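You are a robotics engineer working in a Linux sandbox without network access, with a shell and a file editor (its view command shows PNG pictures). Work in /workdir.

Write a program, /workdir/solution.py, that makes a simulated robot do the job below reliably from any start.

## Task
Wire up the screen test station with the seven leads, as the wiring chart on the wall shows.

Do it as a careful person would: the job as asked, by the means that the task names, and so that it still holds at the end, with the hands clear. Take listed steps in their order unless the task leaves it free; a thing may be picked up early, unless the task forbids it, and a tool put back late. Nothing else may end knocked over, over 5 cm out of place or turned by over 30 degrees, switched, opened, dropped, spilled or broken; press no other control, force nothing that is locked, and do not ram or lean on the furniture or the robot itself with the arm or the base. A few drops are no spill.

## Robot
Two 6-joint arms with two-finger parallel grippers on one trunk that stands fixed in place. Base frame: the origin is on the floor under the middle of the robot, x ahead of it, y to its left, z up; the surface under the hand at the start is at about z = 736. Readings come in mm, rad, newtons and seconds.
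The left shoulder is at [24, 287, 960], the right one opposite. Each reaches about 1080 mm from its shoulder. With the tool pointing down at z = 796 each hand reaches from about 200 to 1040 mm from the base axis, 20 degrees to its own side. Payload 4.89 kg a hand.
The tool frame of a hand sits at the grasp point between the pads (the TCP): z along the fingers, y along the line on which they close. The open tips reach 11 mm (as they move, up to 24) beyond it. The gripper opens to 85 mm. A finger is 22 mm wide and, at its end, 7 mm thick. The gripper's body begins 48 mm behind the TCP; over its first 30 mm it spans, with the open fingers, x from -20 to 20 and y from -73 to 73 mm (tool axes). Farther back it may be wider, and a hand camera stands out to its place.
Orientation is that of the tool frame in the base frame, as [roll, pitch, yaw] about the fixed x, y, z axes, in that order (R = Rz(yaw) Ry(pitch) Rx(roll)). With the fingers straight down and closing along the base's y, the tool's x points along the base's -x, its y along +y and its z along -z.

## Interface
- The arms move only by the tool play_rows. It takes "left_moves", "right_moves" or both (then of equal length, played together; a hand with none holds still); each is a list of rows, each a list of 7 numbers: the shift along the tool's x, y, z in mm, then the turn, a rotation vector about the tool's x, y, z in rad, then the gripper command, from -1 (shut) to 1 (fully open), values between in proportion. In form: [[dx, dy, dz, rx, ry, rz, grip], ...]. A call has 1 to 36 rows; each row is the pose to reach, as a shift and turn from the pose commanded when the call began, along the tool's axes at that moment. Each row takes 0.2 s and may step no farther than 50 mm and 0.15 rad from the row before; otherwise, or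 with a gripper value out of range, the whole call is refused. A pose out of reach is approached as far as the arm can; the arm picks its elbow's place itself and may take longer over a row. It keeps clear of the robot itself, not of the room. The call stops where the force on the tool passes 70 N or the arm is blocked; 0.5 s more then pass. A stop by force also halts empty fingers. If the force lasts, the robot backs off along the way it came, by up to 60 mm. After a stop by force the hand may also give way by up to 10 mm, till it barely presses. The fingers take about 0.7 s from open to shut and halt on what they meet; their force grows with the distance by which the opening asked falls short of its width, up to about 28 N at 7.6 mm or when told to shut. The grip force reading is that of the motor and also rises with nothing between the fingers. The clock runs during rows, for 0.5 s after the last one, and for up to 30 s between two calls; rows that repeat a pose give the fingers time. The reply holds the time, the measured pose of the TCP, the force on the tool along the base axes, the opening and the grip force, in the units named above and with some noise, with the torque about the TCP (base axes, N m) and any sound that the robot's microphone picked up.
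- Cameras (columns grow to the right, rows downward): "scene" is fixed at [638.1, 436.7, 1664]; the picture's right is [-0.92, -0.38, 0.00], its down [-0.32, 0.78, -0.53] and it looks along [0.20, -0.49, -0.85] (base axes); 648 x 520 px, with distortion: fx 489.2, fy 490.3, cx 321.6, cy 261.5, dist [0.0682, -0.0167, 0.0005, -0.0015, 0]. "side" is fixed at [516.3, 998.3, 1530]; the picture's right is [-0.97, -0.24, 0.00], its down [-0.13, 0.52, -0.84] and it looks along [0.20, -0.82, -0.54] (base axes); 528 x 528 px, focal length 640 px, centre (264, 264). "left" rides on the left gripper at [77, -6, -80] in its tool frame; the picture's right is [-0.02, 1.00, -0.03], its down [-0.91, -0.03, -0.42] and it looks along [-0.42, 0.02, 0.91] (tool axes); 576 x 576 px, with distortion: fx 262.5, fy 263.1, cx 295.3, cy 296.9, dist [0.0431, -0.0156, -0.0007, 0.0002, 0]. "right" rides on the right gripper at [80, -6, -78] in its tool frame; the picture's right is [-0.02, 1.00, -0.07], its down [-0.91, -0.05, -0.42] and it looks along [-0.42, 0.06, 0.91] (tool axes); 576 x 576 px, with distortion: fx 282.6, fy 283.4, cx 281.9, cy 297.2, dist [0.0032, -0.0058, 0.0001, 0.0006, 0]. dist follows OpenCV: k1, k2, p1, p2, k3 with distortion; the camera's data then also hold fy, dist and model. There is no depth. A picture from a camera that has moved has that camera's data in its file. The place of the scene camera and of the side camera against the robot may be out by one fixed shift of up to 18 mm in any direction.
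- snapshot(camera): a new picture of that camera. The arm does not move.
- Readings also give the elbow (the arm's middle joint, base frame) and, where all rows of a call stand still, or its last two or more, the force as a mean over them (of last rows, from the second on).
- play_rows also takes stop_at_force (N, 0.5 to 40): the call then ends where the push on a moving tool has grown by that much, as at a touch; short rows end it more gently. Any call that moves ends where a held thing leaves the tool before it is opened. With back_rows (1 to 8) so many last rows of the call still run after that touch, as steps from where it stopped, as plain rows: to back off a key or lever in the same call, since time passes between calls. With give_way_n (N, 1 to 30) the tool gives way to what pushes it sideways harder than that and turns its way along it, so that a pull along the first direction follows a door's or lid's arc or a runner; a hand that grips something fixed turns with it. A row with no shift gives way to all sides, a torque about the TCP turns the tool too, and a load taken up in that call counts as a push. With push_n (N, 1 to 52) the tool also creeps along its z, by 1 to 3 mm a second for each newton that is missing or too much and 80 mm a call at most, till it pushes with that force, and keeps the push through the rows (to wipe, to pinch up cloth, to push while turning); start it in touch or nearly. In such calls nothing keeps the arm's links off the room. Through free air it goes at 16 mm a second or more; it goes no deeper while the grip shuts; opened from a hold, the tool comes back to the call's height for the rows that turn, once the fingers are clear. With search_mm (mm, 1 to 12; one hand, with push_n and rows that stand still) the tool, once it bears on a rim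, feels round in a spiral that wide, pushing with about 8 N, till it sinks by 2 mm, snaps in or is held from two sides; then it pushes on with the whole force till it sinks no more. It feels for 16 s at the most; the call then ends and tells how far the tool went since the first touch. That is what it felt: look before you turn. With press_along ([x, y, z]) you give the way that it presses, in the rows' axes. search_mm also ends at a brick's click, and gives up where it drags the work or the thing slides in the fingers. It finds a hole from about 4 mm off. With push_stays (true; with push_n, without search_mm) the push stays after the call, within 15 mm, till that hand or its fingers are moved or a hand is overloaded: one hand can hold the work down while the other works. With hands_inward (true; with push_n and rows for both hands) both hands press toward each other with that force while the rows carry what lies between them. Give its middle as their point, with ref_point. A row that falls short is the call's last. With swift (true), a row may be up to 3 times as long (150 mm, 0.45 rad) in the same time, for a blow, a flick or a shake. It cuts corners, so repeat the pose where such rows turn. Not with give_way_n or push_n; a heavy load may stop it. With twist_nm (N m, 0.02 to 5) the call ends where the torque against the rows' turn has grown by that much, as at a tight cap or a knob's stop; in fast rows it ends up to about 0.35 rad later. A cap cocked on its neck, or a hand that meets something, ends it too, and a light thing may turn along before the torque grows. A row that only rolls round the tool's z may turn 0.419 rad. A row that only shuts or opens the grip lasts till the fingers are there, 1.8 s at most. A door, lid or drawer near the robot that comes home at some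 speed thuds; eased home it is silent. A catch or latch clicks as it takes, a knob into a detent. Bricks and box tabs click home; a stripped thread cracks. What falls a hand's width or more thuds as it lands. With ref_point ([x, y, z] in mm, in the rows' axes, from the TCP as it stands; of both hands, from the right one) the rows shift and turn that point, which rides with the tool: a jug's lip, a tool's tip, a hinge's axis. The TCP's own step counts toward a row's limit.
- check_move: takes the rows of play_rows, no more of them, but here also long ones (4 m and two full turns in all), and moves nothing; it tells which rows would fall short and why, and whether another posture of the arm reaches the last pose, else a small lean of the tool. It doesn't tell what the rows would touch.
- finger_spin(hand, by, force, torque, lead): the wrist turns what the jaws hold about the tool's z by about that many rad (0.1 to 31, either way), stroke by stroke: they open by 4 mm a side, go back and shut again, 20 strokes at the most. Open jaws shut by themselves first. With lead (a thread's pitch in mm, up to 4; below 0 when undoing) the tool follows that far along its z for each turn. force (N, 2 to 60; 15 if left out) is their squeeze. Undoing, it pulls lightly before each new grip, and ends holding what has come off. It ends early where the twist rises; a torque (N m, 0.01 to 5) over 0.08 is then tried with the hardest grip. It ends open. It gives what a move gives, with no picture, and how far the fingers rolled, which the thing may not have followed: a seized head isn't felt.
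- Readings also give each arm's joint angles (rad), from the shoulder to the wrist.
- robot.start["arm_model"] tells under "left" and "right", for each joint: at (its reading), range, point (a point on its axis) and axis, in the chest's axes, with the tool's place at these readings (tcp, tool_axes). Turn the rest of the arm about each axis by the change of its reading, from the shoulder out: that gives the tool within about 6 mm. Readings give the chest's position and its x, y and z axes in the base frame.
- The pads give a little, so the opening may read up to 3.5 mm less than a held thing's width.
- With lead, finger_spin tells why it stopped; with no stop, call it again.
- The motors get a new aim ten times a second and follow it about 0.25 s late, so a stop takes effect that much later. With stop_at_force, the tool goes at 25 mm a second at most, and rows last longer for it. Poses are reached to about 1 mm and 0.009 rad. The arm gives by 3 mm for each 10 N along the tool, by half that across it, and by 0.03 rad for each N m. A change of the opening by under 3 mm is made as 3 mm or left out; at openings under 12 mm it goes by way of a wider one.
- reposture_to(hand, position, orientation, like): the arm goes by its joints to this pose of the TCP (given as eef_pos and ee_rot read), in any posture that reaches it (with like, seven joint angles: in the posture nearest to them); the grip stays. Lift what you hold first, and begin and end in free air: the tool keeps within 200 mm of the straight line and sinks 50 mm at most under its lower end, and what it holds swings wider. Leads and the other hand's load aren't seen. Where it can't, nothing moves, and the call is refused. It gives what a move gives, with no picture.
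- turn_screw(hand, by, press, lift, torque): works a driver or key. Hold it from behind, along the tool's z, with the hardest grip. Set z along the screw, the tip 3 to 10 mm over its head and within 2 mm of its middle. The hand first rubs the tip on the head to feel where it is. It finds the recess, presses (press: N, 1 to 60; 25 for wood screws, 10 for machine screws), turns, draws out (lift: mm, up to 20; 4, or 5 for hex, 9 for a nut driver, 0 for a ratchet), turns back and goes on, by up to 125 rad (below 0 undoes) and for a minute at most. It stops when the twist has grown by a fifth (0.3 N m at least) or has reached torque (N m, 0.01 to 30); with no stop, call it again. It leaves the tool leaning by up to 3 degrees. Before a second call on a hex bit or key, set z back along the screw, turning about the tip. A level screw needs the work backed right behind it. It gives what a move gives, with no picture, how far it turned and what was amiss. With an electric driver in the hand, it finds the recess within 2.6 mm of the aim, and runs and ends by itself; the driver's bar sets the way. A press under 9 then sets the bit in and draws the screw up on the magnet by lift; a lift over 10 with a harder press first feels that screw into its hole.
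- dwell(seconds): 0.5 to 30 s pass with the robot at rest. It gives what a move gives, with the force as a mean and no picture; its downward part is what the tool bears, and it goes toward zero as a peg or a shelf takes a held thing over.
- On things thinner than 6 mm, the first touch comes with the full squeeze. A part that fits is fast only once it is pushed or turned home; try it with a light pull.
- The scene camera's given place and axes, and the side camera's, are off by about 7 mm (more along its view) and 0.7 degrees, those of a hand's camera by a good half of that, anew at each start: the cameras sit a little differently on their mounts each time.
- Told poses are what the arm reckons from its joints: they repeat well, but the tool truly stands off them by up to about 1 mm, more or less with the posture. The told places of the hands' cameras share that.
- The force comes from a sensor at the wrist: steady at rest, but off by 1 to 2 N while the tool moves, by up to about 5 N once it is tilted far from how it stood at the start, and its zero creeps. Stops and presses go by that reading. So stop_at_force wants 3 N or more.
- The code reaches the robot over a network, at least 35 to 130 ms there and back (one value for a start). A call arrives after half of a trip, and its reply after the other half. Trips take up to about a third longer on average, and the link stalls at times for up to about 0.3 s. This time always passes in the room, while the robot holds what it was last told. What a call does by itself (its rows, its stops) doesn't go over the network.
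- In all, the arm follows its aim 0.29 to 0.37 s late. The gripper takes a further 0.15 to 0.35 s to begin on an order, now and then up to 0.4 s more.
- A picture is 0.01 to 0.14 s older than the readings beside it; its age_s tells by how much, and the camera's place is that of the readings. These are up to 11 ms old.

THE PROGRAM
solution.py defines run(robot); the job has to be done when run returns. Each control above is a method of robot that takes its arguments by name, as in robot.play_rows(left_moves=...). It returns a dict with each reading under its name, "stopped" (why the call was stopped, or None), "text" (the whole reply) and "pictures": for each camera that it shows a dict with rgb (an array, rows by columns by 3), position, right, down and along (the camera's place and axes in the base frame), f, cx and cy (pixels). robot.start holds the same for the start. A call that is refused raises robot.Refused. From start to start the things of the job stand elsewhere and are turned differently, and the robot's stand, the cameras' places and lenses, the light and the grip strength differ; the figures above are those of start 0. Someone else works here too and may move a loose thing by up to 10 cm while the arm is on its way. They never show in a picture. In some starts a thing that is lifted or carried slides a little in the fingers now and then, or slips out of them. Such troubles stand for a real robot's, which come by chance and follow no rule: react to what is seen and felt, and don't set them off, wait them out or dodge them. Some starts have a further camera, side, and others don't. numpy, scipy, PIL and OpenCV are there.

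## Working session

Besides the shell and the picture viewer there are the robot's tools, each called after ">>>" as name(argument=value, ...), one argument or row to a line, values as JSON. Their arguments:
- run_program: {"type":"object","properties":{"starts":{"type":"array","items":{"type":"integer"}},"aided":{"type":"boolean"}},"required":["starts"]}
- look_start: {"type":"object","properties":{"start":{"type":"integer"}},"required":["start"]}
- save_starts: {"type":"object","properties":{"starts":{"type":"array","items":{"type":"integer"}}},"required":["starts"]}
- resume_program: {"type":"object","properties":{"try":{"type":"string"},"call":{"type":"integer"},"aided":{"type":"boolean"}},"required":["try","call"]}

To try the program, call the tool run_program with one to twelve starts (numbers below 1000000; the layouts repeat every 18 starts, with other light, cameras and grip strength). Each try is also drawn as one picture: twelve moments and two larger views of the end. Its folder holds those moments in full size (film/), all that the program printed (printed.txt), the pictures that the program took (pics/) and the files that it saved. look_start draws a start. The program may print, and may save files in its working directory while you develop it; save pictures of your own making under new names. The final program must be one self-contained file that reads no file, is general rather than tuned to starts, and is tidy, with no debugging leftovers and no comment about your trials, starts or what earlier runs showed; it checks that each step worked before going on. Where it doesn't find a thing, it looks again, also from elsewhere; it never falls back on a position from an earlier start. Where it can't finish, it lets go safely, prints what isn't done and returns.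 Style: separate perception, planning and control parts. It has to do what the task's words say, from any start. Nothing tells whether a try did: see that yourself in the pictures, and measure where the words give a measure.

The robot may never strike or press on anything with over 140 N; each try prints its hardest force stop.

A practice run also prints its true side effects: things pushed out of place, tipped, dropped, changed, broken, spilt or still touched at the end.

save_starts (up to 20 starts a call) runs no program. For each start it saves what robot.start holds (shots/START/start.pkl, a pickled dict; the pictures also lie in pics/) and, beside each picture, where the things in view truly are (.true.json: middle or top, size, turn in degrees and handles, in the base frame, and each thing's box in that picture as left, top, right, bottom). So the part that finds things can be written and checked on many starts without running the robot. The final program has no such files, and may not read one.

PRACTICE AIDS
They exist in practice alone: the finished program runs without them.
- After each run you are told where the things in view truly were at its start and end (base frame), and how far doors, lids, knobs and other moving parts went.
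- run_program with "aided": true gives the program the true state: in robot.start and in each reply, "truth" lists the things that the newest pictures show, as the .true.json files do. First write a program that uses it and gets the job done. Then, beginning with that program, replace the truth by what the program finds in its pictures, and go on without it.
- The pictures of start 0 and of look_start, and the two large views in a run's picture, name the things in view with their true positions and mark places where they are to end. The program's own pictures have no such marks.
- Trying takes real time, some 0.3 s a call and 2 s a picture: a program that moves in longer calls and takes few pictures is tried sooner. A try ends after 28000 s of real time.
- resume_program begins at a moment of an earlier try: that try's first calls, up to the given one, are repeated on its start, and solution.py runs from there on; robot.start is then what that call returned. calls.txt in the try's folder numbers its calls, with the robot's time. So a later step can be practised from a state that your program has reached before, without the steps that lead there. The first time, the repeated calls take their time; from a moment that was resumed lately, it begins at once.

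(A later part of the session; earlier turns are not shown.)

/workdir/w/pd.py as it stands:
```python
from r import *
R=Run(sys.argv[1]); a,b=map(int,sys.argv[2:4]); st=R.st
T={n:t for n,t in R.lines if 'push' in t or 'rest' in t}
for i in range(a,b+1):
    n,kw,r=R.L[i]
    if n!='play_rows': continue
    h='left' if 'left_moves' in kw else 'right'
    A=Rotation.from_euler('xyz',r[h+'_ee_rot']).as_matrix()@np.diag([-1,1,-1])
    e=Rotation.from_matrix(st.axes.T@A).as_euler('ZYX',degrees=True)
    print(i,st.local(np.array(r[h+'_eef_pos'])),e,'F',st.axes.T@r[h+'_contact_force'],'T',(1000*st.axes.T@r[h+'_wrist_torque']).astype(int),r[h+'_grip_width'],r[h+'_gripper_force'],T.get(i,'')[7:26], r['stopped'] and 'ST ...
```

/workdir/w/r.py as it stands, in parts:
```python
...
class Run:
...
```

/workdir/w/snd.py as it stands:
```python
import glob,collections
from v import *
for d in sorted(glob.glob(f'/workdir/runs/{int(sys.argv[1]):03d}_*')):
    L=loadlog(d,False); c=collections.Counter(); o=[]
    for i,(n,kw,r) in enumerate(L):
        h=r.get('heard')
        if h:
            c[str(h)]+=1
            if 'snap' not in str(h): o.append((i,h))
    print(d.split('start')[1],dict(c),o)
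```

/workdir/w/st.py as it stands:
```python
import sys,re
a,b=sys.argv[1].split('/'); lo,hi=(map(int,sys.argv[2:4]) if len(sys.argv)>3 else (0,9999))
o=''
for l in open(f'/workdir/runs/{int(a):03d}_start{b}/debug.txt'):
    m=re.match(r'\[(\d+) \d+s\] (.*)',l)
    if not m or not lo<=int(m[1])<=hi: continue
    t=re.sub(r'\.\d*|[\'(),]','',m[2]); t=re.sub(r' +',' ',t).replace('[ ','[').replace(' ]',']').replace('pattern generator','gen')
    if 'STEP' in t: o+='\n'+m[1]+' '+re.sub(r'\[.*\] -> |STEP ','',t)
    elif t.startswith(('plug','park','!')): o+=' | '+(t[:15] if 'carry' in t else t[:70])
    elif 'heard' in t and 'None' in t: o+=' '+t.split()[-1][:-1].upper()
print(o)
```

>>> run_program(
  starts=[58,76,64,82,85,51,57,80,59,60,66,56],
)

```text
start 58: the program ran to its end; ended at 2481 s after 1460 calls; force stops 0; side effects: none; picture: runs/037_start58/film.png
truly, at the start (base frame, mm): blue video lead middle [610.0, 254.0, 743.0]; blue plug middle [691.0, 274.0, 744.0], turned -138.0 degrees; blue plug middle [748.0, 249.0, 744.0], turned -87.0 degrees; red power lead middle [628.0, 218.0, 741.0]; red plug middle [743.0, 153.0, 745.0], turned -128.0 degrees; red plug middle [717.0, 151.0, 745.0], turned -115.0 degrees; yellow touch lead middle [557.0, 34.0, 743.0]; yellow plug middle [676.0, 61.0, 744.0], turned -84.0 degrees; yellow plug middle [674.0, 56.0, 753.0], turned -69.0 degrees; blue video lead middle [611.0, -5.0, 743.0]; blue plug middle [730.0, -41.0, 744.0], turned -113.0 degrees; blue plug middle [709.0, -82.0, 744.0], turned -116.0 degrees; red power lead middle [606.0, -219.0, 741.0]; red plug middle [677.0, -140.0, 745.0], turned -16.0 degrees; red plug middle [740.0, -195.0, 745.0], turned -64.0 degrees;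 green meter lead middle [519.0, -246.0, 741.0]
truly, at the end (base frame, mm): blue video lead middle [669.0, 105.0, 763.0]; blue plug middle [761.0, 228.0, 777.0], turned -87.0 degrees; blue plug middle [769.0, 65.0, 777.0], turned -83.0 degrees; red power lead middle [664.0, 126.0, 757.0]; red plug middle [760.0, 268.0, 777.0], turned -86.0 degrees; red plug middle [772.0, 27.0, 776.0], turned -85.0 degrees; yellow touch lead middle [656.0, 108.0, 761.0]; yellow plug middle [764.0, 188.0, 777.0], turned -86.0 degrees; yellow plug middle [768.0, 105.0, 777.0], turned -85.0 degrees; blue video lead middle [669.0, -156.0, 758.0]; blue plug middle [776.0, -51.0, 777.0], turned -85.0 degrees; blue plug middle [786.0, -251.0, 777.0], turned -88.0 degrees; red power lead middle [685.0, -151.0, 757.0]; red plug middle [774.0, -12.0, 777.0], turned -87.0 degrees; red plug middle [789.0, -291.0, 777.0], turned -88.0 degrees; green meter lead middle [681.0, -252.0, 757.0]
[1460] ! steps 29
[1460] All seven leads are plugged in as the chart shows.
real 4167 cpu 352

start 76: the program ran to its end; ended at 2188 s after 1360 calls; force stops 0; side effects: none; picture: runs/037_start76/film.png
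truly, at the start (base frame, mm): blue video lead middle [610.0, 254.0, 743.0]; blue plug middle [691.0, 274.0, 744.0], turned -138.0 degrees; blue plug middle [748.0, 249.0, 744.0], turned -87.0 degrees; red power lead middle [628.0, 218.0, 741.0]; red plug middle [743.0, 153.0, 745.0], turned -128.0 degrees; red plug middle [717.0, 151.0, 745.0], turned -115.0 degrees; yellow touch lead middle [557.0, 34.0, 743.0]; yellow plug middle [676.0, 61.0, 744.0], turned -84.0 degrees; yellow plug middle [674.0, 56.0, 753.0], turned -69.0 degrees; blue video lead middle [611.0, -5.0, 743.0]; blue plug middle [730.0, -41.0, 744.0], turned -113.0 degrees; blue plug middle [709.0, -82.0, 744.0], turned -116.0 degrees; red power lead middle [606.0, -219.0, 741.0]; red plug middle [677.0, -140.0, 745.0], turned -16.0 degrees; red plug middle [740.0, -195.0, 745.0], turned -64.0 degrees; green meter lead middle [519.0, -246.0, 741.0]
truly, at the end (base frame, mm): blue video lead middle [651.0, 134.0, 756.0]; blue plug middle [761.0, 228.0, 777.0], turned -87.0 degrees; blue plug middle [770.0, 66.0, 777.0], turned -87.0 degrees; red power lead middle [659.0, 142.0, 760.0]; red plug middle [760.0, 268.0, 777.0], turned -86.0 degrees; red plug middle [772.0, 28.0, 777.0], turned -88.0 degrees; yellow touch lead middle [646.0, 146.0, 762.0]; yellow plug middle [768.0, 105.0, 777.0], turned 94.0 degrees; yellow plug middle [764.0, 188.0, 777.0], turned 93.0 degrees; blue video lead middle [669.0, -157.0, 758.0]; blue plug middle [776.0, -51.0, 777.0], turned -85.0 degrees; blue plug middle [786.0, -251.0, 777.0], turned -87.0 degrees; red power lead middle [684.0, -151.0, 758.0]; red plug middle [774.0, -12.0, 777.0], turned -87.0 degrees; red plug middle [789.0, -291.0, 777.0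], turned -88.0 degrees; green meter lead middle [682.0, -251.0, 757.0]
[1360] ! steps 28
[1360] All seven leads are plugged in as the chart shows.
real 3739 cpu 374

start 64: the program ran to its end; ended at 1944 s after 1221 calls; force stops 0; side effects: none; picture: runs/037_start64/film.png
truly, at the start (base frame, mm): blue video lead middle [618.0, 418.0, 758.0]; blue plug middle [737.0, 439.0, 755.0], turned -121.0 degrees; blue plug middle [700.0, 333.0, 755.0], turned -130.0 degrees; red power lead middle [548.0, 239.0, 753.0]; red plug middle [649.0, 229.0, 755.0], turned -103.0 degrees; red plug middle [672.0, 274.0, 755.0], turned -89.0 degrees; yellow touch lead middle [571.0, 117.0, 752.0]; yellow plug middle [673.0, 148.0, 754.0], turned -81.0 degrees; yellow plug middle [702.0, 141.0, 754.0], turned -71.0 degrees; blue video lead middle [575.0, 32.0, 752.0]; blue plug middle [714.0, 54.0, 755.0], turned -85.0 degrees; blue plug middle [664.0, 33.0, 755.0], turned -55.0 degrees; red power lead middle [614.0, -84.0, 754.0]; red plug middle [741.0, -44.0, 755.0], turned -74.0 degrees; red plug middle [723.0, -85.0, 755.0], turned -85.0 degrees; green meter lead middle [610.0, -149.0, 753.0]
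truly, at the end (base frame, mm): blue video lead middle [674.0, 227.0, 775.0]; blue plug middle [763.0, 321.0, 787.0], turned -88.0 degrees; blue plug middle [773.0, 158.0, 787.0], turned -87.0 degrees; red power lead middle [679.0, 237.0, 779.0]; red plug middle [776.0, 120.0, 787.0], turned -88.0 degrees; red plug middle [761.0, 360.0, 788.0], turned -86.0 degrees; yellow touch lead middle [649.0, 240.0, 770.0]; yellow plug middle [766.0, 281.0, 787.0], turned -86.0 degrees; yellow plug middle [771.0, 197.0, 787.0], turned -87.0 degrees; blue video lead middle [675.0, -71.0, 768.0]; blue plug middle [780.0, 42.0, 787.0], turned -86.0 degrees; blue plug middle [792.0, -158.0, 787.0], turned -87.0 degrees; red power lead middle [690.0, -64.0, 767.0]; red plug middle [778.0, 81.0, 787.0], turned -86.0 degrees; red plug middle [795.0, -198.0, 787.0], turned -88.0 degrees; green meter lead middle [688.0, -154.0, 769.0]
[1221] ! steps 26
[1221] All seven leads are plugged in as the chart shows.
real 3421 cpu 301

start 82: the program ran to its end; ended at 1903 s after 1201 calls; force stops 0; side effects: none; picture: runs/037_start82/film.png
truly, at the start (base frame, mm): blue video lead middle [618.0, 418.0, 758.0]; blue plug middle [737.0, 439.0, 755.0], turned -121.0 degrees; blue plug middle [700.0, 333.0, 755.0], turned -130.0 degrees; red power lead middle [548.0, 239.0, 753.0]; red plug middle [649.0, 229.0, 755.0], turned -103.0 degrees; red plug middle [672.0, 274.0, 755.0], turned -89.0 degrees; yellow touch lead middle [571.0, 117.0, 752.0]; yellow plug middle [673.0, 148.0, 754.0], turned -81.0 degrees; yellow plug middle [702.0, 141.0, 754.0], turned -71.0 degrees; blue video lead middle [575.0, 32.0, 752.0]; blue plug middle [714.0, 54.0, 755.0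], turned -85.0 degrees; blue plug middle [664.0, 33.0, 755.0], turned -55.0 degrees; red power lead middle [614.0, -84.0, 754.0]; red plug middle [741.0, -44.0, 755.0], turned -74.0 degrees; red plug middle [723.0, -85.0, 755.0], turned -85.0 degrees; green meter lead middle [610.0, -149.0, 753.0]
truly, at the end (base frame, mm): blue video lead middle [674.0, 230.0, 775.0]; blue plug middle [764.0, 320.0, 787.0], turned -87.0 degrees; blue plug middle [773.0, 159.0, 787.0], turned -89.0 degrees; red power lead middle [680.0, 237.0, 779.0]; red plug middle [776.0, 120.0, 787.0], turned -87.0 degrees; red plug middle [761.0, 360.0, 788.0], turned -86.0 degrees; yellow touch lead middle [649.0, 238.0, 770.0]; yellow plug middle [766.0, 281.0, 787.0], turned -86.0 degrees; yellow plug middle [771.0, 197.0, 787.0], turned -87.0 degrees; blue video lead middle [675.0, -62.0, 776.0]; blue plug middle [780.0, 42.0, 787.0], turned -87.0 degrees; blue plug middle [792.0, -159.0, 788.0], turned -87.0 degrees; red power lead middle [712.0, -54.0, 779.0]; red plug middle [777.0, 80.0, 787.0], turned -84.0 degrees; red plug middle [794.0, -198.0, 787.0], turned -88.0 degrees; green meter lead middle [694.0, -153.0, 773.0]
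[1201] ! steps 27
[1201] All seven leads are plugged in as the chart shows.
real 3522 cpu 287

start 85: the program ran to its end; ended at 1567 s after 971 calls; force stops 0; side effects: none; picture: runs/037_start85/film.png
truly, at the start (base frame, mm): blue video lead middle [636.0, 187.0, 743.0]; blue plug middle [725.0, 255.0, 746.0], turned -88.0 degrees; blue plug middle [760.0, 229.0, 746.0], turned -59.0 degrees; red power lead middle [624.0, 69.0, 744.0]; red plug middle [742.0, 108.0, 746.0], turned -81.0 degrees; red plug middle [747.0, 64.0, 746.0], turned -83.0 degrees; yellow touch lead middle [596.0, 42.0, 744.0]; yellow plug middle [721.0, 22.0, 746.0], turned -110.0 degrees; yellow plug middle [698.0, -28.0, 745.0], turned -109.0 degrees; blue video lead middle [637.0, -69.0, 743.0]; blue plug middle [754.0, -140.0, 746.0], turned -131.0 degrees; blue plug middle [715.0, -132.0, 746.0], turned -104.0 degrees; red power lead middle [582.0, -148.0, 743.0]; red plug middle [704.0, -170.0, 746.0], turned -111.0 degrees; red plug middle [688.0, -213.0, 746.0], turned -111.0 degrees; green meter lead middle [497.0, -321.0, 745.0]
truly, at the end (base frame, mm): blue video lead middle [709.0, 136.0, 762.0]; blue plug middle [815.0, 177.0, 778.0], turned -97.0 degrees; blue plug middle [797.0, 16.0, 778.0], turned -98.0 degrees; red power lead middle [701.0, 104.0, 758.0]; red plug middle [820.0, 216.0, 778.0], turned -96.0 degrees; red plug middle [793.0, -23.0, 778.0], turned -97.0 degrees; yellow touch lead middle [700.0, 125.0, 762.0]; yellow plug middle [811.0, 137.0, 779.0], turned -96.0 degrees; yellow plug middle [801.0, 54.0, 778.0], turned -97.0 degrees; blue video lead middle [664.0, -178.0, 757.0]; blue plug middle [784.0, -100.0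, 778.0], turned -96.0 degrees; blue plug middle [761.0, -300.0, 778.0], turned -97.0 degrees; red power lead middle [675.0, -188.0, 762.0]; red plug middle [788.0, -62.0, 778.0], turned -96.0 degrees; red plug middle [757.0, -339.0, 778.0], turned -97.0 degrees; green meter lead middle [664.0, -263.0, 759.0]
[971] ! steps 20
[971] All seven leads are plugged in as the chart shows.
real 3140 cpu 238

start 51: the program ran to its end; ended at 1928 s after 1211 calls; force stops 0; side effects: none; picture: runs/037_start51/film.png
truly, at the start (base frame, mm): blue video lead middle [550.0, 232.0, 737.0]; blue plug middle [617.0, 302.0, 740.0], turned -71.0 degrees; blue plug middle [698.0, 256.0, 740.0], turned -81.0 degrees; red power lead middle [647.0, 194.0, 737.0]; red plug middle [765.0, 250.0, 740.0], turned -73.0 degrees; red plug middle [769.0, 152.0, 740.0], turned -103.0 degrees; yellow touch lead middle [607.0, 100.0, 737.0]; yellow plug middle [748.0, 104.0, 739.0], turned -101.0 degrees; yellow plug middle [703.0, 79.0, 739.0], turned -74.0 degrees; blue video lead middle [667.0, 20.0, 737.0]; blue plug middle [792.0, 62.0, 740.0], turned -75.0 degrees; blue plug middle [782.0, -35.0, 740.0], turned -109.0 degrees; red power lead middle [617.0, -116.0, 738.0]; red plug middle [726.0, -54.0, 740.0], turned -70.0 degrees; red plug middle [739.0, -98.0, 740.0], turned -71.0 degrees; green meter lead middle [634.0, -232.0, 738.0]
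truly, at the end (base frame, mm): blue video lead middle [685.0, 208.0, 754.0]; blue plug middle [797.0, 296.0, 772.0], turned -87.0 degrees; blue plug middle [804.0, 134.0, 772.0], turned -88.0 degrees; red power lead middle [695.0, 211.0, 752.0]; red plug middle [795.0, 336.0, 772.0], turned -86.0 degrees; red plug middle [806.0, 96.0, 772.0], turned -88.0 degrees; yellow touch lead middle [684.0, 206.0, 753.0]; yellow plug middle [799.0, 257.0, 772.0], turned -88.0 degrees; yellow plug middle [802.0, 173.0, 772.0], turned -87.0 degrees; blue video lead middle [702.0, -89.0, 753.0]; blue plug middle [809.0, 18.0, 772.0], turned -87.0 degrees; blue plug middle [818.0, -183.0, 772.0], turned -87.0 degrees; red power lead middle [716.0, -86.0, 754.0]; red plug middle [807.0, 56.0, 772.0], turned -87.0 degrees; red plug middle [819.0, -222.0, 772.0], turned -91.0 degrees; green meter lead middle [744.0, -140.0, 763.0]
[1211] ! steps 25
[1211] All seven leads are plugged in as the chart shows.
real 3689 cpu 263

start 57: the program ran to its end; ended at 2616 s after 1621 calls; force stops 0; side effects: none; picture: runs/037_start57/film.png
truly, at the start (base frame, mm): blue video lead middle [692.0, 251.0, 738.0]; blue plug middle [756.0, 341.0, 738.0], turned -33.0 degrees; blue plug middle [825.0, 292.0, 738.0], turned -75.0 degrees; red power lead middle [638.0, 228.0, 735.0]; red plug middle [758.0, 192.0, 739.0], turned -117.0 degrees; red plug middle [737.0, 151.0, 739.0], turned -117.0 degrees; yellow touch lead middle [715.0, 116.0, 735.0]; yellow plug middle [832.0, 133.0, 738.0], turned -98.0 degrees; yellow plug middle [841.0, 75.0, 738.0], turned -101.0 degrees; blue video lead middle [711.0, 38.0, 735.0]; blue plug middle [841.0, 15.0, 738.0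], turned -124.0 degrees; blue plug middle [811.0, -18.0, 738.0], turned -102.0 degrees; red power lead middle [669.0, -94.0, 736.0]; red plug middle [793.0, -77.0, 739.0], turned -93.0 degrees; red plug middle [791.0, -122.0, 739.0], turned -95.0 degrees; green meter lead middle [682.0, -136.0, 736.0]
truly, at the end (base frame, mm): blue video lead middle [741.0, 200.0, 753.0]; blue plug middle [851.0, 283.0, 772.0], turned -85.0 degrees; blue plug middle [863.0, 125.0, 772.0], turned -86.0 degrees; red power lead middle [750.0, 196.0, 753.0]; red plug middle [847.0, 324.0, 772.0], turned -84.0 degrees; red plug middle [867.0, 85.0, 772.0], turned -86.0 degrees; yellow touch lead middle [737.0, 202.0, 751.0]; yellow plug middle [855.0, 242.0, 772.0], turned -86.0 degrees; yellow plug middle [860.0, 165.0, 772.0], turned -86.0 degrees; blue video lead middle [768.0, -108.0, 752.0]; blue plug middle [872.0, 4.0, 772.0], turned -86.0 degrees; blue plug middle [887.0, -195.0, 772.0], turned -86.0 degrees; red power lead middle [781.0, -103.0, 766.0]; red plug middle [869.0, 44.0, 772.0], turned -85.0 degrees; red plug middle [890.0, -236.0, 772.0], turned -89.0 degrees; green meter lead middle [781.0, -197.0, 753.0]
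[1621] ! steps 38
[1621] All seven leads are plugged in as the chart shows.
real 4271 cpu 385

start 80: the program ran to its end; ended at 1878 s after 1149 calls; force stops 0; side effects: none; picture: runs/037_start80/film.png
truly, at the start (base frame, mm): blue video lead middle [675.0, 291.0, 746.0]; blue plug middle [792.0, 365.0, 748.0], turned -43.0 degrees; blue plug middle [746.0, 353.0, 748.0], turned -37.0 degrees; red power lead middle [615.0, 230.0, 746.0]; red plug middle [734.0, 205.0, 749.0], turned -112.0 degrees; red plug middle [729.0, 181.0, 749.0], turned -105.0 degrees; yellow touch lead middle [610.0, 152.0, 745.0]; yellow plug middle [739.0, 117.0, 748.0], turned -100.0 degrees; yellow plug middle [699.0, 85.0, 748.0], turned -110.0 degrees; blue video lead middle [640.0, 10.0, 746.0]; blue plug middle [761.0, 32.0, 748.0], turned -89.0 degrees; blue plug middle [764.0, -14.0, 748.0], turned -86.0 degrees; red power lead middle [566.0, -30.0, 745.0]; red plug middle [689.0, -10.0, 749.0], turned -93.0 degrees; red plug middle [688.0, -59.0, 749.0], turned -92.0 degrees; green meter lead middle [502.0, -178.0, 745.0]
truly, at the end (base frame, mm): blue video lead middle [711.0, 203.0, 764.0]; blue plug middle [811.0, 116.0, 781.0], turned -90.0 degrees; blue plug middle [812.0, 277.0, 781.0], turned -89.0 degrees; red power lead middle [704.0, 197.0, 766.0]; red plug middle [812.0, 318.0, 781.0], turned -89.0 degrees; red plug middle [811.0, 77.0, 782.0], turned -90.0 degrees; yellow touch lead middle [692.0, 189.0, 761.0]; yellow plug middle [812.0, 238.0, 781.0], turned -90.0 degrees; yellow plug middle [811.0, 155.0, 781.0], turned -90.0 degrees; blue video lead middle [700.0, -99.0, 761.0]; blue plug middle [811.0, -1.0, 781.0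], turned -90.0 degrees; blue plug middle [810.0, -203.0, 781.0], turned -88.0 degrees; red power lead middle [712.0, -104.0, 766.0]; red plug middle [811.0, 38.0, 781.0], turned -89.0 degrees; red plug middle [811.0, -242.0, 781.0], turned -91.0 degrees; green meter lead middle [704.0, -197.0, 761.0]
[1149] ! steps 25
[1149] All seven leads are plugged in as the chart shows.
real 3374 cpu 299

start 59: the program ran to its end; ended at 2109 s after 1321 calls; force stops 0; side effects: none; picture: runs/037_start59/film.png
truly, at the start (base frame, mm): blue video lead middle [618.0, 298.0, 743.0]; blue plug middle [750.0, 273.0, 745.0], turned -125.0 degrees; blue plug middle [713.0, 263.0, 745.0], turned -85.0 degrees; red power lead middle [660.0, 165.0, 743.0]; red plug middle [756.0, 247.0, 746.0], turned -74.0 degrees; red plug middle [783.0, 188.0, 746.0], turned -57.0 degrees; yellow touch lead middle [641.0, 66.0, 743.0]; yellow plug middle [762.0, 94.0, 745.0], turned -88.0 degrees; yellow plug middle [764.0, 48.0, 745.0], turned -88.0 degrees; blue video lead middle [661.0, 105.0, 746.0]; blue plug middle [729.0, 15.0, 746.0], turned -173.0 degrees; blue plug middle [707.0, -11.0, 746.0], turned -170.0 degrees; red power lead middle [545.0, -20.0, 743.0]; red plug middle [663.0, -52.0, 746.0], turned -93.0 degrees; red plug middle [632.0, -104.0, 746.0], turned -139.0 degrees; green meter lead middle [582.0, -181.0, 743.0]
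truly, at the end (base frame, mm): blue video lead middle [682.0, 176.0, 758.0]; blue plug middle [801.0, 259.0, 777.0], turned -92.0 degrees; blue plug middle [794.0, 97.0, 778.0], turned -94.0 degrees; red power lead middle [692.0, 184.0, 761.0]; red plug middle [802.0, 299.0, 778.0], turned -92.0 degrees; red plug middle [793.0, 58.0, 778.0], turned -93.0 degrees; yellow touch lead middle [681.0, 185.0, 758.0]; yellow plug middle [799.0, 220.0, 778.0], turned -94.0 degrees; yellow plug middle [796.0, 135.0, 778.0], turned -92.0 degrees; blue video lead middle [674.0, -120.0, 760.0]; blue plug middle [789.0, -20.0, 778.0], turned -90.0 degrees; blue plug middle [782.0, -220.0, 778.0], turned -93.0 degrees; red power lead middle [688.0, -116.0, 759.0]; red plug middle [792.0, 19.0, 778.0], turned -92.0 degrees; red plug middle [781.0, -260.0, 778.0], turned -92.0 degrees; green meter lead middle [676.0, -212.0, 758.0]
[1321] ! steps 31
[1321] All seven leads are plugged in as the chart shows.
real 3614 cpu 323

start 60: the program ran to its end; ended at 2215 s after 1265 calls; force stops 1, the hardest at 70 N; side effects: none; picture: runs/037_start60/film.png
truly, at the start (base frame, mm): blue video lead middle [572.0, 199.0, 747.0]; blue plug middle [718.0, 221.0, 749.0], turned -86.0 degrees; blue plug middle [662.0, 149.0, 749.0], turned -86.0 degrees; red power lead middle [655.0, 149.0, 746.0]; red plug middle [777.0, 170.0, 749.0], turned -91.0 degrees; red plug middle [777.0, 124.0, 749.0], turned -91.0 degrees; yellow touch lead middle [569.0, -6.0, 746.0]; yellow plug middle [663.0, 58.0, 748.0], turned -75.0 degrees; yellow plug middle [707.0, -6.0, 748.0], turned -86.0 degrees; blue video lead middle [644.0, -105.0, 746.0]; blue plug middle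 [749.0, -34.0, 749.0], turned -70.0 degrees; blue plug middle [774.0, -145.0, 749.0], turned -111.0 degrees; red power lead middle [582.0, -147.0, 747.0]; red plug middle [675.0, -84.0, 749.0], turned -84.0 degrees; red plug middle [727.0, -177.0, 749.0], turned -90.0 degrees; green meter lead middle [636.0, -233.0, 746.0]
truly, at the end (base frame, mm): blue video lead middle [695.0, 149.0, 761.0]; blue plug middle [813.0, 230.0, 782.0], turned -91.0 degrees; blue plug middle [809.0, 69.0, 782.0], turned -92.0 degrees; red power lead middle [704.0, 153.0, 762.0]; red plug middle [815.0, 270.0, 781.0], turned -90.0 degrees; red plug middle [808.0, 30.0, 781.0], turned -93.0 degrees; yellow touch lead middle [691.0, 157.0, 764.0]; yellow plug middle [812.0, 191.0, 781.0], turned -92.0 degrees; yellow plug middle [810.0, 107.0, 782.0], turned -91.0 degrees; blue video lead middle [713.0, -172.0, 763.0]; blue plug middle [806.0, -49.0, 781.0], turned -89.0 degrees; blue plug middle [800.0, -250.0, 781.0], turned -90.0 degrees; red power lead middle [705.0, -147.0, 763.0]; red plug middle [807.0, -10.0, 782.0], turned -91.0 degrees; red plug middle [800.0, -289.0, 782.0], turned -93.0 degrees; green meter lead middle [716.0, -202.0, 768.0]
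[1265] ! steps 26
[1265] All seven leads are plugged in as the chart shows.
real 3878 cpu 283

start 66: the program ran to its end; ended at 1990 s after 1308 calls; force stops 0; side effects: none; picture: runs/037_start66/film.png
truly, at the start (base frame, mm): blue video lead middle [664.0, 298.0, 747.0]; blue plug middle [793.0, 287.0, 749.0], turned -102.0 degrees; blue plug middle [766.0, 269.0, 749.0], turned -125.0 degrees; red power lead middle [575.0, 132.0, 747.0]; red plug middle [701.0, 165.0, 749.0], turned -92.0 degrees; red plug middle [684.0, 141.0, 750.0], turned -65.0 degrees; yellow touch lead middle [624.0, 86.0, 746.0]; yellow plug middle [744.0, 118.0, 748.0], turned -85.0 degrees; yellow plug middle [748.0, 72.0, 748.0], turned -85.0 degrees; blue video lead middle [543.0, 15.0, 746.0]; blue plug middle [660.0, 19.0, 749.0], turned -126.0 degrees; blue plug middle [660.0, -16.0, 749.0], turned -78.0 degrees; red power lead middle [574.0, -158.0, 746.0]; red plug middle [689.0, -119.0, 749.0], turned -108.0 degrees; red plug middle [694.0, -179.0, 749.0], turned -67.0 degrees; green meter lead middle [612.0, -251.0, 748.0]
truly, at the end (base frame, mm): blue video lead middle [715.0, 183.0, 767.0]; blue plug middle [805.0, 252.0, 780.0], turned -94.0 degrees; blue plug middle [794.0, 89.0, 781.0], turned -97.0 degrees; red power lead middle [714.0, 176.0, 777.0]; red plug middle [808.0, 290.0, 781.0], turned 87.0 degrees; red plug middle [791.0, 51.0, 781.0], turned 85.0 degrees; yellow touch lead middle [708.0, 205.0, 776.0]; yellow plug middle [802.0, 212.0, 780.0], turned -93.0 degrees; yellow plug middle [796.0, 126.0, 781.0], turned -94.0 degrees; blue video lead middle [681.0, -99.0, 763.0]; blue plug middle [786.0, -26.0, 780.0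], turned -94.0 degrees; blue plug middle [772.0, -227.0, 781.0], turned -95.0 degrees; red power lead middle [689.0, -116.0, 762.0]; red plug middle [789.0, 12.0, 780.0], turned -93.0 degrees; red plug middle [770.0, -266.0, 781.0], turned -93.0 degrees; green meter lead middle [668.0, -203.0, 763.0]
[1308] ! steps 28
[1308] All seven leads are plugged in as the chart shows.
real 3733 cpu 303

start 56: the simulator could not run this start; take another
```

```bash
cd /workdir/w; python3 snd.py 37; grep -n "force on the tool passed" ../runs/037_start60/debug.txt | cut -c1-200; for s in 58 76 64 82 85 51 57 80 59 60 66; do echo "== $s"; python3 st.py 37/$s | grep -E "pull|carry|caught|doubts|twist|missed|moved|no grasp|no plug|slid|too far|cord on|pressed False" | sed 's/ | ! rough[^|]*//' | cut -c1-215; done; ls ../runs/037_start56 2>&1
```

```text
51 {'snap': 14} []
56 {'snap': 9} []
57 {'snap': 14} []
58 {'snap': 14} []
59 {'snap': 14} []
60 {'snap': 14} []
64 {'snap': 14} []
66 {'snap': 14} []
76 {'snap': 14} []
80 {'snap': 14} []
82 {'snap': 14} []
85 {'snap': 14} []
248:[462 720s]    >> stopped in row 1 (right hand): the force on the tool passed its limit at 70 N (the readings are from after the stop); the commanded pose is now the measured one [-0.4 -0.1  7.1] N
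== 58
606 yellow A driver A left | plug [-110 73 14] [21 -0 5] 0 hold -148 False 11 [0 -20 -5]| ! pull [-265 24 2] [-356 172 3] travel 147
708 yellow A driver A left | plug [-179 126 8] [-65 1 24] 0 hold -10 True 2 None | ! no click yellow [5 0 -3] 22 | ! doubts yellow lead A in the driver A 7
1174 blue B gen right | plug [-89 118 7] [53 -9 -0] 0 hold -3 True 0 [0 20 -15] | ! carry stopped | park [-98 10 3] 27 64 -8 0 | ! carry stopped | ! caught [1 4 -1] [683 10 817]
1216 blue B gen right | plug [-108 51 7] [70 -6 -1] 0 hold -91 False 10 [0 20 -13] | ! pull [-145 -31 8] [-248 -53 3] travel 92
== 76
517 yellow A driver A left | plug [-110 72 14] [21 -0 6] 0 hold -148 False 11 [0 -20 -8]| ! pull [-265 23 4] [-358 171 3] travel 148
582 yellow A gen left | plug [-184 107 10] [-19 11 21] 0 hold -131 False 10 None | ! pull [-310 126 3] [-380 -2 3] travel 130
726 yellow A gen left | plug [-196 98 7] [56 7 3] 0 hold -27 False 8 [0 24 -7] | ! missed yellow A -27 0
== 64
771 green meter gen right | plug [-24 -300 7] [-22 0 0] 0 hold -67 False 9 [0 -20 -8] | ! missed green meter -67 14
859 green meter gen right | plug [-18 -301 7] [-39 0 0] 0 hold -172 False 10 None | ! pull [-170 -200 3] [-264 -353 3] travel 173 | ! carry stopped
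1067 blue B gen left | plug [-88 -24 6] [41 -0 4] 0 hold -3 True 0 [0 -20 -12] | ! doubts red lead B in the gen 1
1149 ! press red lead B in the gen left | ! stuck [-1 -0 0] [2 2 0] 0 | ! pressed False [1 0 -0] 30 7 | ! steps 26
== 82
827 green meter gen right | plug [-22 -299 7] [-29 -2 0] 0 hold -164 False 10 None | ! pull [-173 -208 3] [-270 -353 3] travel 165
863 green meter gen right | plug [-119 -251 6] [60 1 0] 0 hold -6 True 0 None | ! cord on tip 65 | park [-90 -141 3] 28 65 0 -0
896 green meter gen right | plug [-88 -131 11] [57 -14 0] 0 hold -6 True 1 None | ! missed green meter -6 15
== 85
== 51
782 yellow B gen right | plug [-121 -325 6] [-55 -0 -1] 0 hold -244 False 12 None| ! pull [-219 -156 5] [-292 -390 3] travel 245
836 yellow B gen right | plug [-100 -280 7] [-43 -1 0] 0 hold -3 True 8 [0 2 -12] | ! missed yellow B -3 20
866 yellow B gen right | plug [-98 -271 7] [-48 -3 0] 0 hold -51 False 12 [0 -20 -11] | ! missed yellow B -51 14
954 yellow B gen right | plug [-115 -264 6] [-101 -2 3] 0 hold -75 False 11 None| park [-124 -128 3] 21 36 77 -0 | ! carry stopped | ! caught [5 -1 -1] [675 -80 808]
996 yellow B gen right | plug [-104 -188 6] [-69 0 1] 0 hold -6 True 1 None | ! no click yellow [4 -0 -0] 20 | ! doubts yellow lead B in the gen 4
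1073 ! press yellow lead B in the gen right | ! stuck [-4 0 1] [0 0 -0] 0 | ! pressed True [-0 -0 0] 13 6 | ! doubts yellow lead B in the gen 0
1140 ! press yellow lead B in the gen right | ! stuck [-0 0 1] [2 2 -0] 0 | ! pressed False [2 0 0] 32 7 | ! steps 25
== 57
769 red B driver B right | plug [-53 -101 6] [44 -4 0] 0 hold -27 False 11 [0 20 -13] | ! missed red B -27 0
808 red B driver B right | plug [-20 -131 6] [37 -6 0] 0 hold -91 False 14 None| ! pull [-98 -180 8] [-160 -236 3] travel 83 | ! carry stopped
845 red B driver B right | plug [-37 -121 8] [51 -13 0] 0 hold -75 False 13 None| ! carry stopped | ! carry stopped | park [-96 -128 3] 34 48 -27 -0 | ! carry stopped
886 red B driver B right | plug [-51 -112 9] [63 -20 0] 0 hold -252 False 11 None| ! pull [-173 -82 10] [-158 83 3] travel 153 | ! caught [0 0 1] [716 113 865] | ! caught [3 -1 -1] [730 113 867]
933 red B driver B right | plug [-44 -125 14] [19 -34 0] 0 hold -10 True 12 [0 -20 -17] | ! parting stopped [0 -7 -16] [0 -20 -17] | ! missed red B -10 0
966 red B driver B right | plug [-45 -124 13] [18 -34 0] 0 hold -51 False 12 [0 -20 -16]| ! carry stopped | ! carry stopped | park [-90 -274 3] 32 39 0 -0 | ! carry stopped
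1046 yellow B gen right | plug [-151 -269 4] [9 0 4] 0 hold -3 True 7 [0 20 -12] | ! missed yellow B -3 22
1168 yellow B driver B right | plug [-160 -290 5] [-22 0 -2] 0 hold -115 False 10 [0 -20 -7] | ! pull [-268 -264 2] [-380 -292 3] travel 115
1233 yellow B gen right | plug [-266 -275 5] [-0 0 -11] 0 hold -10 False 13 None| ! carry stopped | park [-238 -230 3] 38 38 0 0
1399 red B driver B right | plug [-47 -117 12] [42 -29 0] 0 hold -148 False 11 [0 20 -13]| ! pull [-179 -92 5] [-286 13 3] travel 149
1475 red B driver B right | plug [-155 -53 5] [-20 0 0] 0 hold -3 True 0 None | ! no click red [3 0 0] 20 | ! doubts red lead B in the driver B 3
== 80
228 blue A gen left | plug [-32 327 6] [46 0 -0] 0 hold -3 False 9 None | ! missed blue A -3 0
597 red A driver A left | plug [-78 157 7] [-3 -5 0] 0 hold -132 False 10 None | ! pull [-227 187 8] [-356 122 3] travel 132
1003 yellow B driver B right | plug [-93 -389 5] [-70 1 1] 0 hold -3 True 0 None | ! no click yellow [3 -1 0] 22 | ! doubts yellow lead B in the driver B 3
== 59
== 60
664 blue B driver B right | plug [-106 -145 11] [54 -10 33] 0 hold -51 False 10 [0 -20 -18] | ! carry stopped | ! carry stopped | park [-148 -119 3] 37 39 -29 -40 | ! carry stopped
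708 blue B driver B right | plug [-109 -132 12] [60 -7 59] 0 hold -196 False 13 [0 22 -9]| ! pull [-240 -77 4] [-194 88 3] travel 172
844 red B gen right | plug [-87 -124 7] [33 -4 0] 0 hold -3 True 1 [0 -28 -14] | ! carry stopped | park [-110 -23 3] 37 88 0 -0 | ! carry stopped
883 red B gen right | plug [-97 -98 6] [48 0 0] 0 hold -131 False 13 None| ! pull [-186 -193 7] [-286 -279 3] travel 132
1051 yellow B driver B right | plug [-142 -313 5] [-83 -1 6] 0 hold -3 True 0 None | ! no click yellow [5 -0 1] 20 | ! doubts green lead meter in the gen 1 | ! doubts yellow lead B in the driver B 5
1129 ! press green lead meter in the gen right | ! stuck [-1 0 0] [0 0 0] 0 | ! pressed False [0 0 -0] 31 6 | ! doubts yellow lead B in the driver B 5
== 66
249 blue A gen left | plug [-35 252 7] [0 3 3] 0 hold -10 True 8 [0 20 -14] | ! missed blue A -10 26 | ! caught [-3 4 0] [760 264 790]
464 red A driver A left | plug [-122 90 7] [6 3 0] 0 hold -123 False 10 None | ! pull [-242 73 3] [-340 168 3] travel 123
545 red A driver A left | plug [-145 100 8] [82 3 0] 0 hold -10 True 8 None | ! carry stopped | park [-90 270 3] 37 43 0 -0 | ! caught [0 -2 0] [712 285 810]
849 yellow B gen right | plug [-158 -259 6] [-15 -0 6] 0 hold -6 True 4 [0 -34 -11] | ! carry stopped | ! carry stopped | park [-108 -253 3] 32 36 0 -0
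1084 yellow B gen right | plug [-87 -256 6] [-57 -1 -3] 0 hold -3 True 6 [0 -20 -12] | ! doubts blue lead A in the driver A 0 | ! doubts yellow lead A in the gen 0
1167 ! press blue lead A in the driver A left | ! stuck [-1 0 1] [4 3 -0] 0 | ! pressed False [0 0 -0] 31 6 | ! doubts yellow lead A in the gen 0
1238 ! press yellow lead A in the gen left | ! stuck [-0 0 0] [-3 2 0] 0 | ! pressed False [0 0 -0] 33 6 | ! steps 28
debug.txt
log.pkl
pics
printed.txt
solution.py
```

```bash
cd /workdir/w && tail -12 ../runs/037_start56/debug.txt | cut -c1-220; tail -5 ../runs/037_start56/printed.txt | cut -c1-300; ls -la --time-style=full-iso ../runs/037_start56 | tail -6; ls -t ../runs/037_start56/pics | head -2; ls ../runs/017_start21; tail -3 ../runs/017_start21/debug.txt | cut -c1-200; python3 st.py 37/60 380 470 | cut -c1-200; python3 pd.py 37/60 440 468
```

```text
[607 963s] order ['gm'] []
[607 963s] STEP ('green', 'meter') [ -55.9 -125.3    7. ] -> pattern generator right
[613 976s] guess 3 [(7.0, 0, 0.93)]
[613 976s] covered [-47.5 -59.5 -63.5 -67.5 -71.5 -75.5 -79.5 -83.5]
[613 976s] grasps False -3:66.3/55.0 -6:61.4/47.4 -10:56.8/37.6 5:79.8/76.2 13:77.3/75.2 -27:52.3/17.8 -35:43.5/21.2 -83:20.8/11.6 -91:19.5/11.1 -99:23.8/12.0 -107:32.3/13.4 -115:27.3/12.9 -123:15.1/11.6 -131:10.1/10.9 -
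[621 985s] covered [-43.5 -47.5 -51.5 -55.5 -63.5 -67.5 -71.5 -75.5 -79.5 -91.5 -95.5]
[621 985s] grasps False -3:65.1/52.6 -6:60.2/43.3 -10:54.3/34.7 5:78.8/75.7 13:77.1/75.2 -27:48.6/16.6 -35:42.7/18.0 -75:23.3/12.7 -83:23.3/12.9 -91:21.8/13.1 -99:24.3/10.3 -107:30.9/10.5 -115:24.4/10.7 -123:13.6/10.8 -1
[621 985s] plug [ -58.2 -125.3    7. ] [1.2 2.  0. ] 0.93 hold -124.5 False 10.1 None
[623 991s] settle green dz 0.62 [1.4 2.5 0. ] 0.973 0.93
[624 995s] down [ 0.5  0.2 -0.4] [ 0.6  0.9 -0.3] opening 15.2/15.0
[625 997s] held [-130.7   16.    28.5] width 2.4/11.3 False
[625 997s] ! pull [-149.9 -218.6    3.1] [-278.  -237.2    3. ] travel 125
drwxr-xr-x   2 agent agent    36864 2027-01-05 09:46:52.861412199 +0000 .link
-rw-r--r--   1 agent agent    27520 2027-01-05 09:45:04.705407637 +0000 debug.txt
-rw-r--r--   1 agent agent 87058027 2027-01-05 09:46:53.513412226 +0000 log.pkl
drwxr-xr-x   2 agent agent    20480 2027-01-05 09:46:52.797780084 +0000 pics
-rw-r--r--   1 agent agent        0 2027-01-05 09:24:47.957356316 +0000 printed.txt
-rw-r--r--   1 agent agent    94699 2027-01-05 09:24:47.666160807 +0000 solution.py
000_left.json
000_left.png
calls.txt
debug.txt
film
film.png
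log.pkl
pics
printed.txt
solution.py
[50 62s] driver B 0.94 Panel(name='driver B', middle=array([ 900., -192.,  769.]), yaw=4.0, scale=1.0)
[50 62s] light meter 0.0 None
[51 67s] Not done: the station's sockets were not found, so no lead is plugged in.

387 yellow A gen left | plug [-109 4 5] [-50 1 -0] 0 hold -3 True 0 None
432 green meter gen right | plug [-57 -238 6] [-7 0 0] 0 hold -10 True 3 [0 20 -12] | ! no click green [0 -0 -3] -1
441 [ -73.6 -236.3   39.4] [ -5.7 -12.5  -0.3] F [-1.1  1.1 -1.1] T [-125 -193  -20] 0.0 28.4   
442 [ -73.6 -236.3   39.4] [ -5.7 -12.5  -0.3] F [-1.2  1.  -1.4] T [-114 -212  -30] 16.0 0.1   
444 [ -72.2 -236.7   30.6] [ -5.9 -12.3   0.1] F [-1.4  0.2 -0.1] T [   6 -269   10] 16.0 0.1  STOP 
445 [ -72.2 -236.7   30.6] [ -5.9 -12.3   0.1] F [-1.7 -0.2 -1.1] T [  46 -278   20] 10.5 34.9   
447 [-119.  -232.2   86.3] [ -5.9 -12.3   0.1] F [-0.8 -0.1 -1.4] T [  43 -158  -10] 10.5 34.8   
448 [ -47.1 -117.1   62.7] [ -0.1 -12.3   0.1] F [-1.1  0.4 -0.6] T [ -65 -181  -30] 10.5 34.8   
450 [ -45.9 -117.    62.8] [ -0.1 -12.3   0.1] F [-1.5  0.2 -0.4] T [ -24 -240    0] 10.5 35.1  [-17.1   0.5  -0.1  
451 [ -44.8 -118.    62.6] [ -0.1 -12.3   0.1] F [-1.7  0.8 -1.1] T [ -83 -282  -20] 10.5 34.9  [-16.   -0.5  -0.3  
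452 [ -43.1 -117.6   63.7] [ -0.1 -12.3   0.1] F [-1.1  0.6 -1. ] T [ -45 -191    0] 10.5 34.4  [-14.3  -0.1   0.8  
453 [ -41.7 -117.4   62.7] [ -0.1 -12.3   0.1] F [-0.8 -0.7 -1. ] T [ 113 -127   20] 10.5 34.7  [-12.9   0.1  -0.2  
454 [ -40.6 -117.3   62.9] [ -0.1 -12.3   0.1] F [-0.7  0.1 -1. ] T [  13 -149  -30] 10.5 34.7  [-11.8   0.3  -0.   
455 [ -39.1 -117.2   62.8] [ -0.2 -12.2  -0. ] F [-3.  -0.9 -0.6] T [  25 -209  -30] 10.5 34.5  [-10.4   0.1  -0.2  
456 [ -37.6 -117.1   62.9] [ -0.2 -12.2  -0. ] F [-4.  -1.2 -0.5] T [  13 -129  -40] 10.5 35.1  [-8.9  0.3 -0.1] [  
457 [ -36.  -117.2   62.6] [ -0.2 -12.2  -0. ] F [-4.3 -1.1 -0.5] T [ -24 -220  -40] 10.5 34.8  [-7.3  0.2 -0.4] [  
458 [ -34.8 -117.2   62.7] [ -0.1 -12.1   0.1] F [-5.8  0.5 -0.7] T [  24 -169   20] 10.5 34.3  [-6.1  0.3 -0.4] [  
459 [ -34.3 -117.1   62.8] [ -0.  -12.    0.1] F [-7.1  0.5 -0.3] T [  13 -139   10] 10.5 34.9  [-5.7  0.5 -0.4] [  
460 [ -33.3 -117.2   62.7] [ -0.1 -11.9   0.1] F [-8.7  0.3  0.1] T [ -8 -70   0] 10.5 34.8  [-4.7  0.3 -0.5] [  
461 [ -32.2 -117.    62.7] [ -0.1 -11.9   0. ] F [-9.3 -0.   0.3] T [ 21 -79 -10] 10.5 35.2  [-3.6  0.5 -0.5] [  
462 [ -29.5 -116.7   66.8] [ -0.1 -12.3   0.1] F [-0.4 -0.1  7.1] T [  14 -189  -20] 0.0 24.7  [-0.7  0.8  3.9] [ STOP 
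463 [ -29.7 -116.6   66.8] [ -0.  -12.3   0.1] F [-0.1 -0.1  3.4] T [  44 -178  -20] 0.0 25.0   
464 [ -29.7 -116.7   66.9] [ -0.  -12.1   0.2] F [-1.7  1.7  2.1] T [  53 -128  -20] 0.0 24.3  [-1.   1.   3.8] [  
465 [ -29.5 -117.5   65.1] [ -0.  -12.1   0.2] F [-1.   0.7 -0.4] T [ -56 -151    0] 26.0 0.1   
466 [ -35.3 -117.2   90.6] [ -0.  -12.1   0.2] F [-1.1  0.2 -0.6] T [  14 -179  -30] 26.0 0.0   
467 [ -35.4 -117.2   90.7] [ -0.  -12.1   0.2] F [-1.   0.1 -0.4] T [  13 -149  -30] 60.0 0.0   
468 [ -35.  -116.9  199.8] [ -0.  -12.1   0.2] F [-0.9 -0.  -0.7] T [  24 -179  -20] 60.0 0.1   
```

```bash
cd /workdir/w && ls -la ../runs/037_start56/.link | tail -5; cat build.py | sed -n 1,60p | cut -c1-200; grep -E "^\[44[0-9] " ../runs/037_start60/debug.txt | cut -c1-200; python3 - <<'E'
from r import *
R=Run('37/56')
for n,kw,r in R.L[-3:]: print(n, {k:(len(v) if hasattr(v,'__len__') else v) for k,v in kw.items()}, r.get('text','')[:300].replace('\n',' | '))
E
python3 r.py i 37/56 613 617 623
```

```text
-rw-r--r-- 1 agent agent   818 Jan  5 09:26 call97
-rw-r--r-- 1 agent agent    63 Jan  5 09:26 call98
-rw-r--r-- 1 agent agent   834 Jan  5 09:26 call99
-rw-r--r-- 1 agent agent     6 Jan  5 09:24 pid
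-rw-r--r-- 1 agent agent     0 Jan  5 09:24 up
import glob,sys,re
src=''.join(open(f).read() for f in sorted(glob.glob('/workdir/src/*.py')))
mode=sys.argv[1] if len(sys.argv)>1 else 'lib'
if mode=='final':
    src=''.join(l for l in src.splitlines(True) if not l.rstrip().endswith('#D'))
    open('/workdir/solution.py','w').write(src)
else:
    open('/workdir/w/sol.py','w').write(src)
    if mode=='dev':
        open('/workdir/solution.py','w').write(src+''.join(open(f).read() for f in sys.argv[2:])+open('/workdir/w/rec.py').read())
[440 685s] settle green dz -0.06 [-7.   0.7  0. ] 0.973 0.89
[442 691s] parted [  0.   20.  -12.4] [-1.2  1.  -1.4]
[443 691s] drift [0. 0. 0.] 0
[444 693s]    >> stopped in row 4 (right hand): the force on the tool changed by as much as was asked; the commanded pose now lies on the row's line, as far along as the tool got [-1.4  0.2 -0.1] None
[444 693s] down [ 0.1 -0.1 -3.4] [-1.4  0.2 -0.1] opening 16.0/15.5
[445 694s] held [-9.7  0.  26.8] width 10.5/11.3 True
[449 707s] inhand [ 0.3  0.1 -0.1] 0.45 [-1.3 -0.7  0.3] 0.6 10.5
snapshot {'camera': 4} taken
play_rows {'left_moves': 9} time: 1036.9 | left_eef_pos: [436.2, 312.1, 1055.1] | left_ee_rot: [-3.14, 0.089, 3.136] | left_contact_force: [0.6, 0.3, -0.4] | left_wrist_torque: [-0.05, 0.09, -0.03] | left_grip_width: 60.0 | left_gripper_force: 0.0 | left_joint angles: [-0.075, -0.333, 0.0, 2.094, 1.85, 1.562, -0.082] | left_elbow: [-78.0, 403
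snapshot {'camera': 4} taken
```

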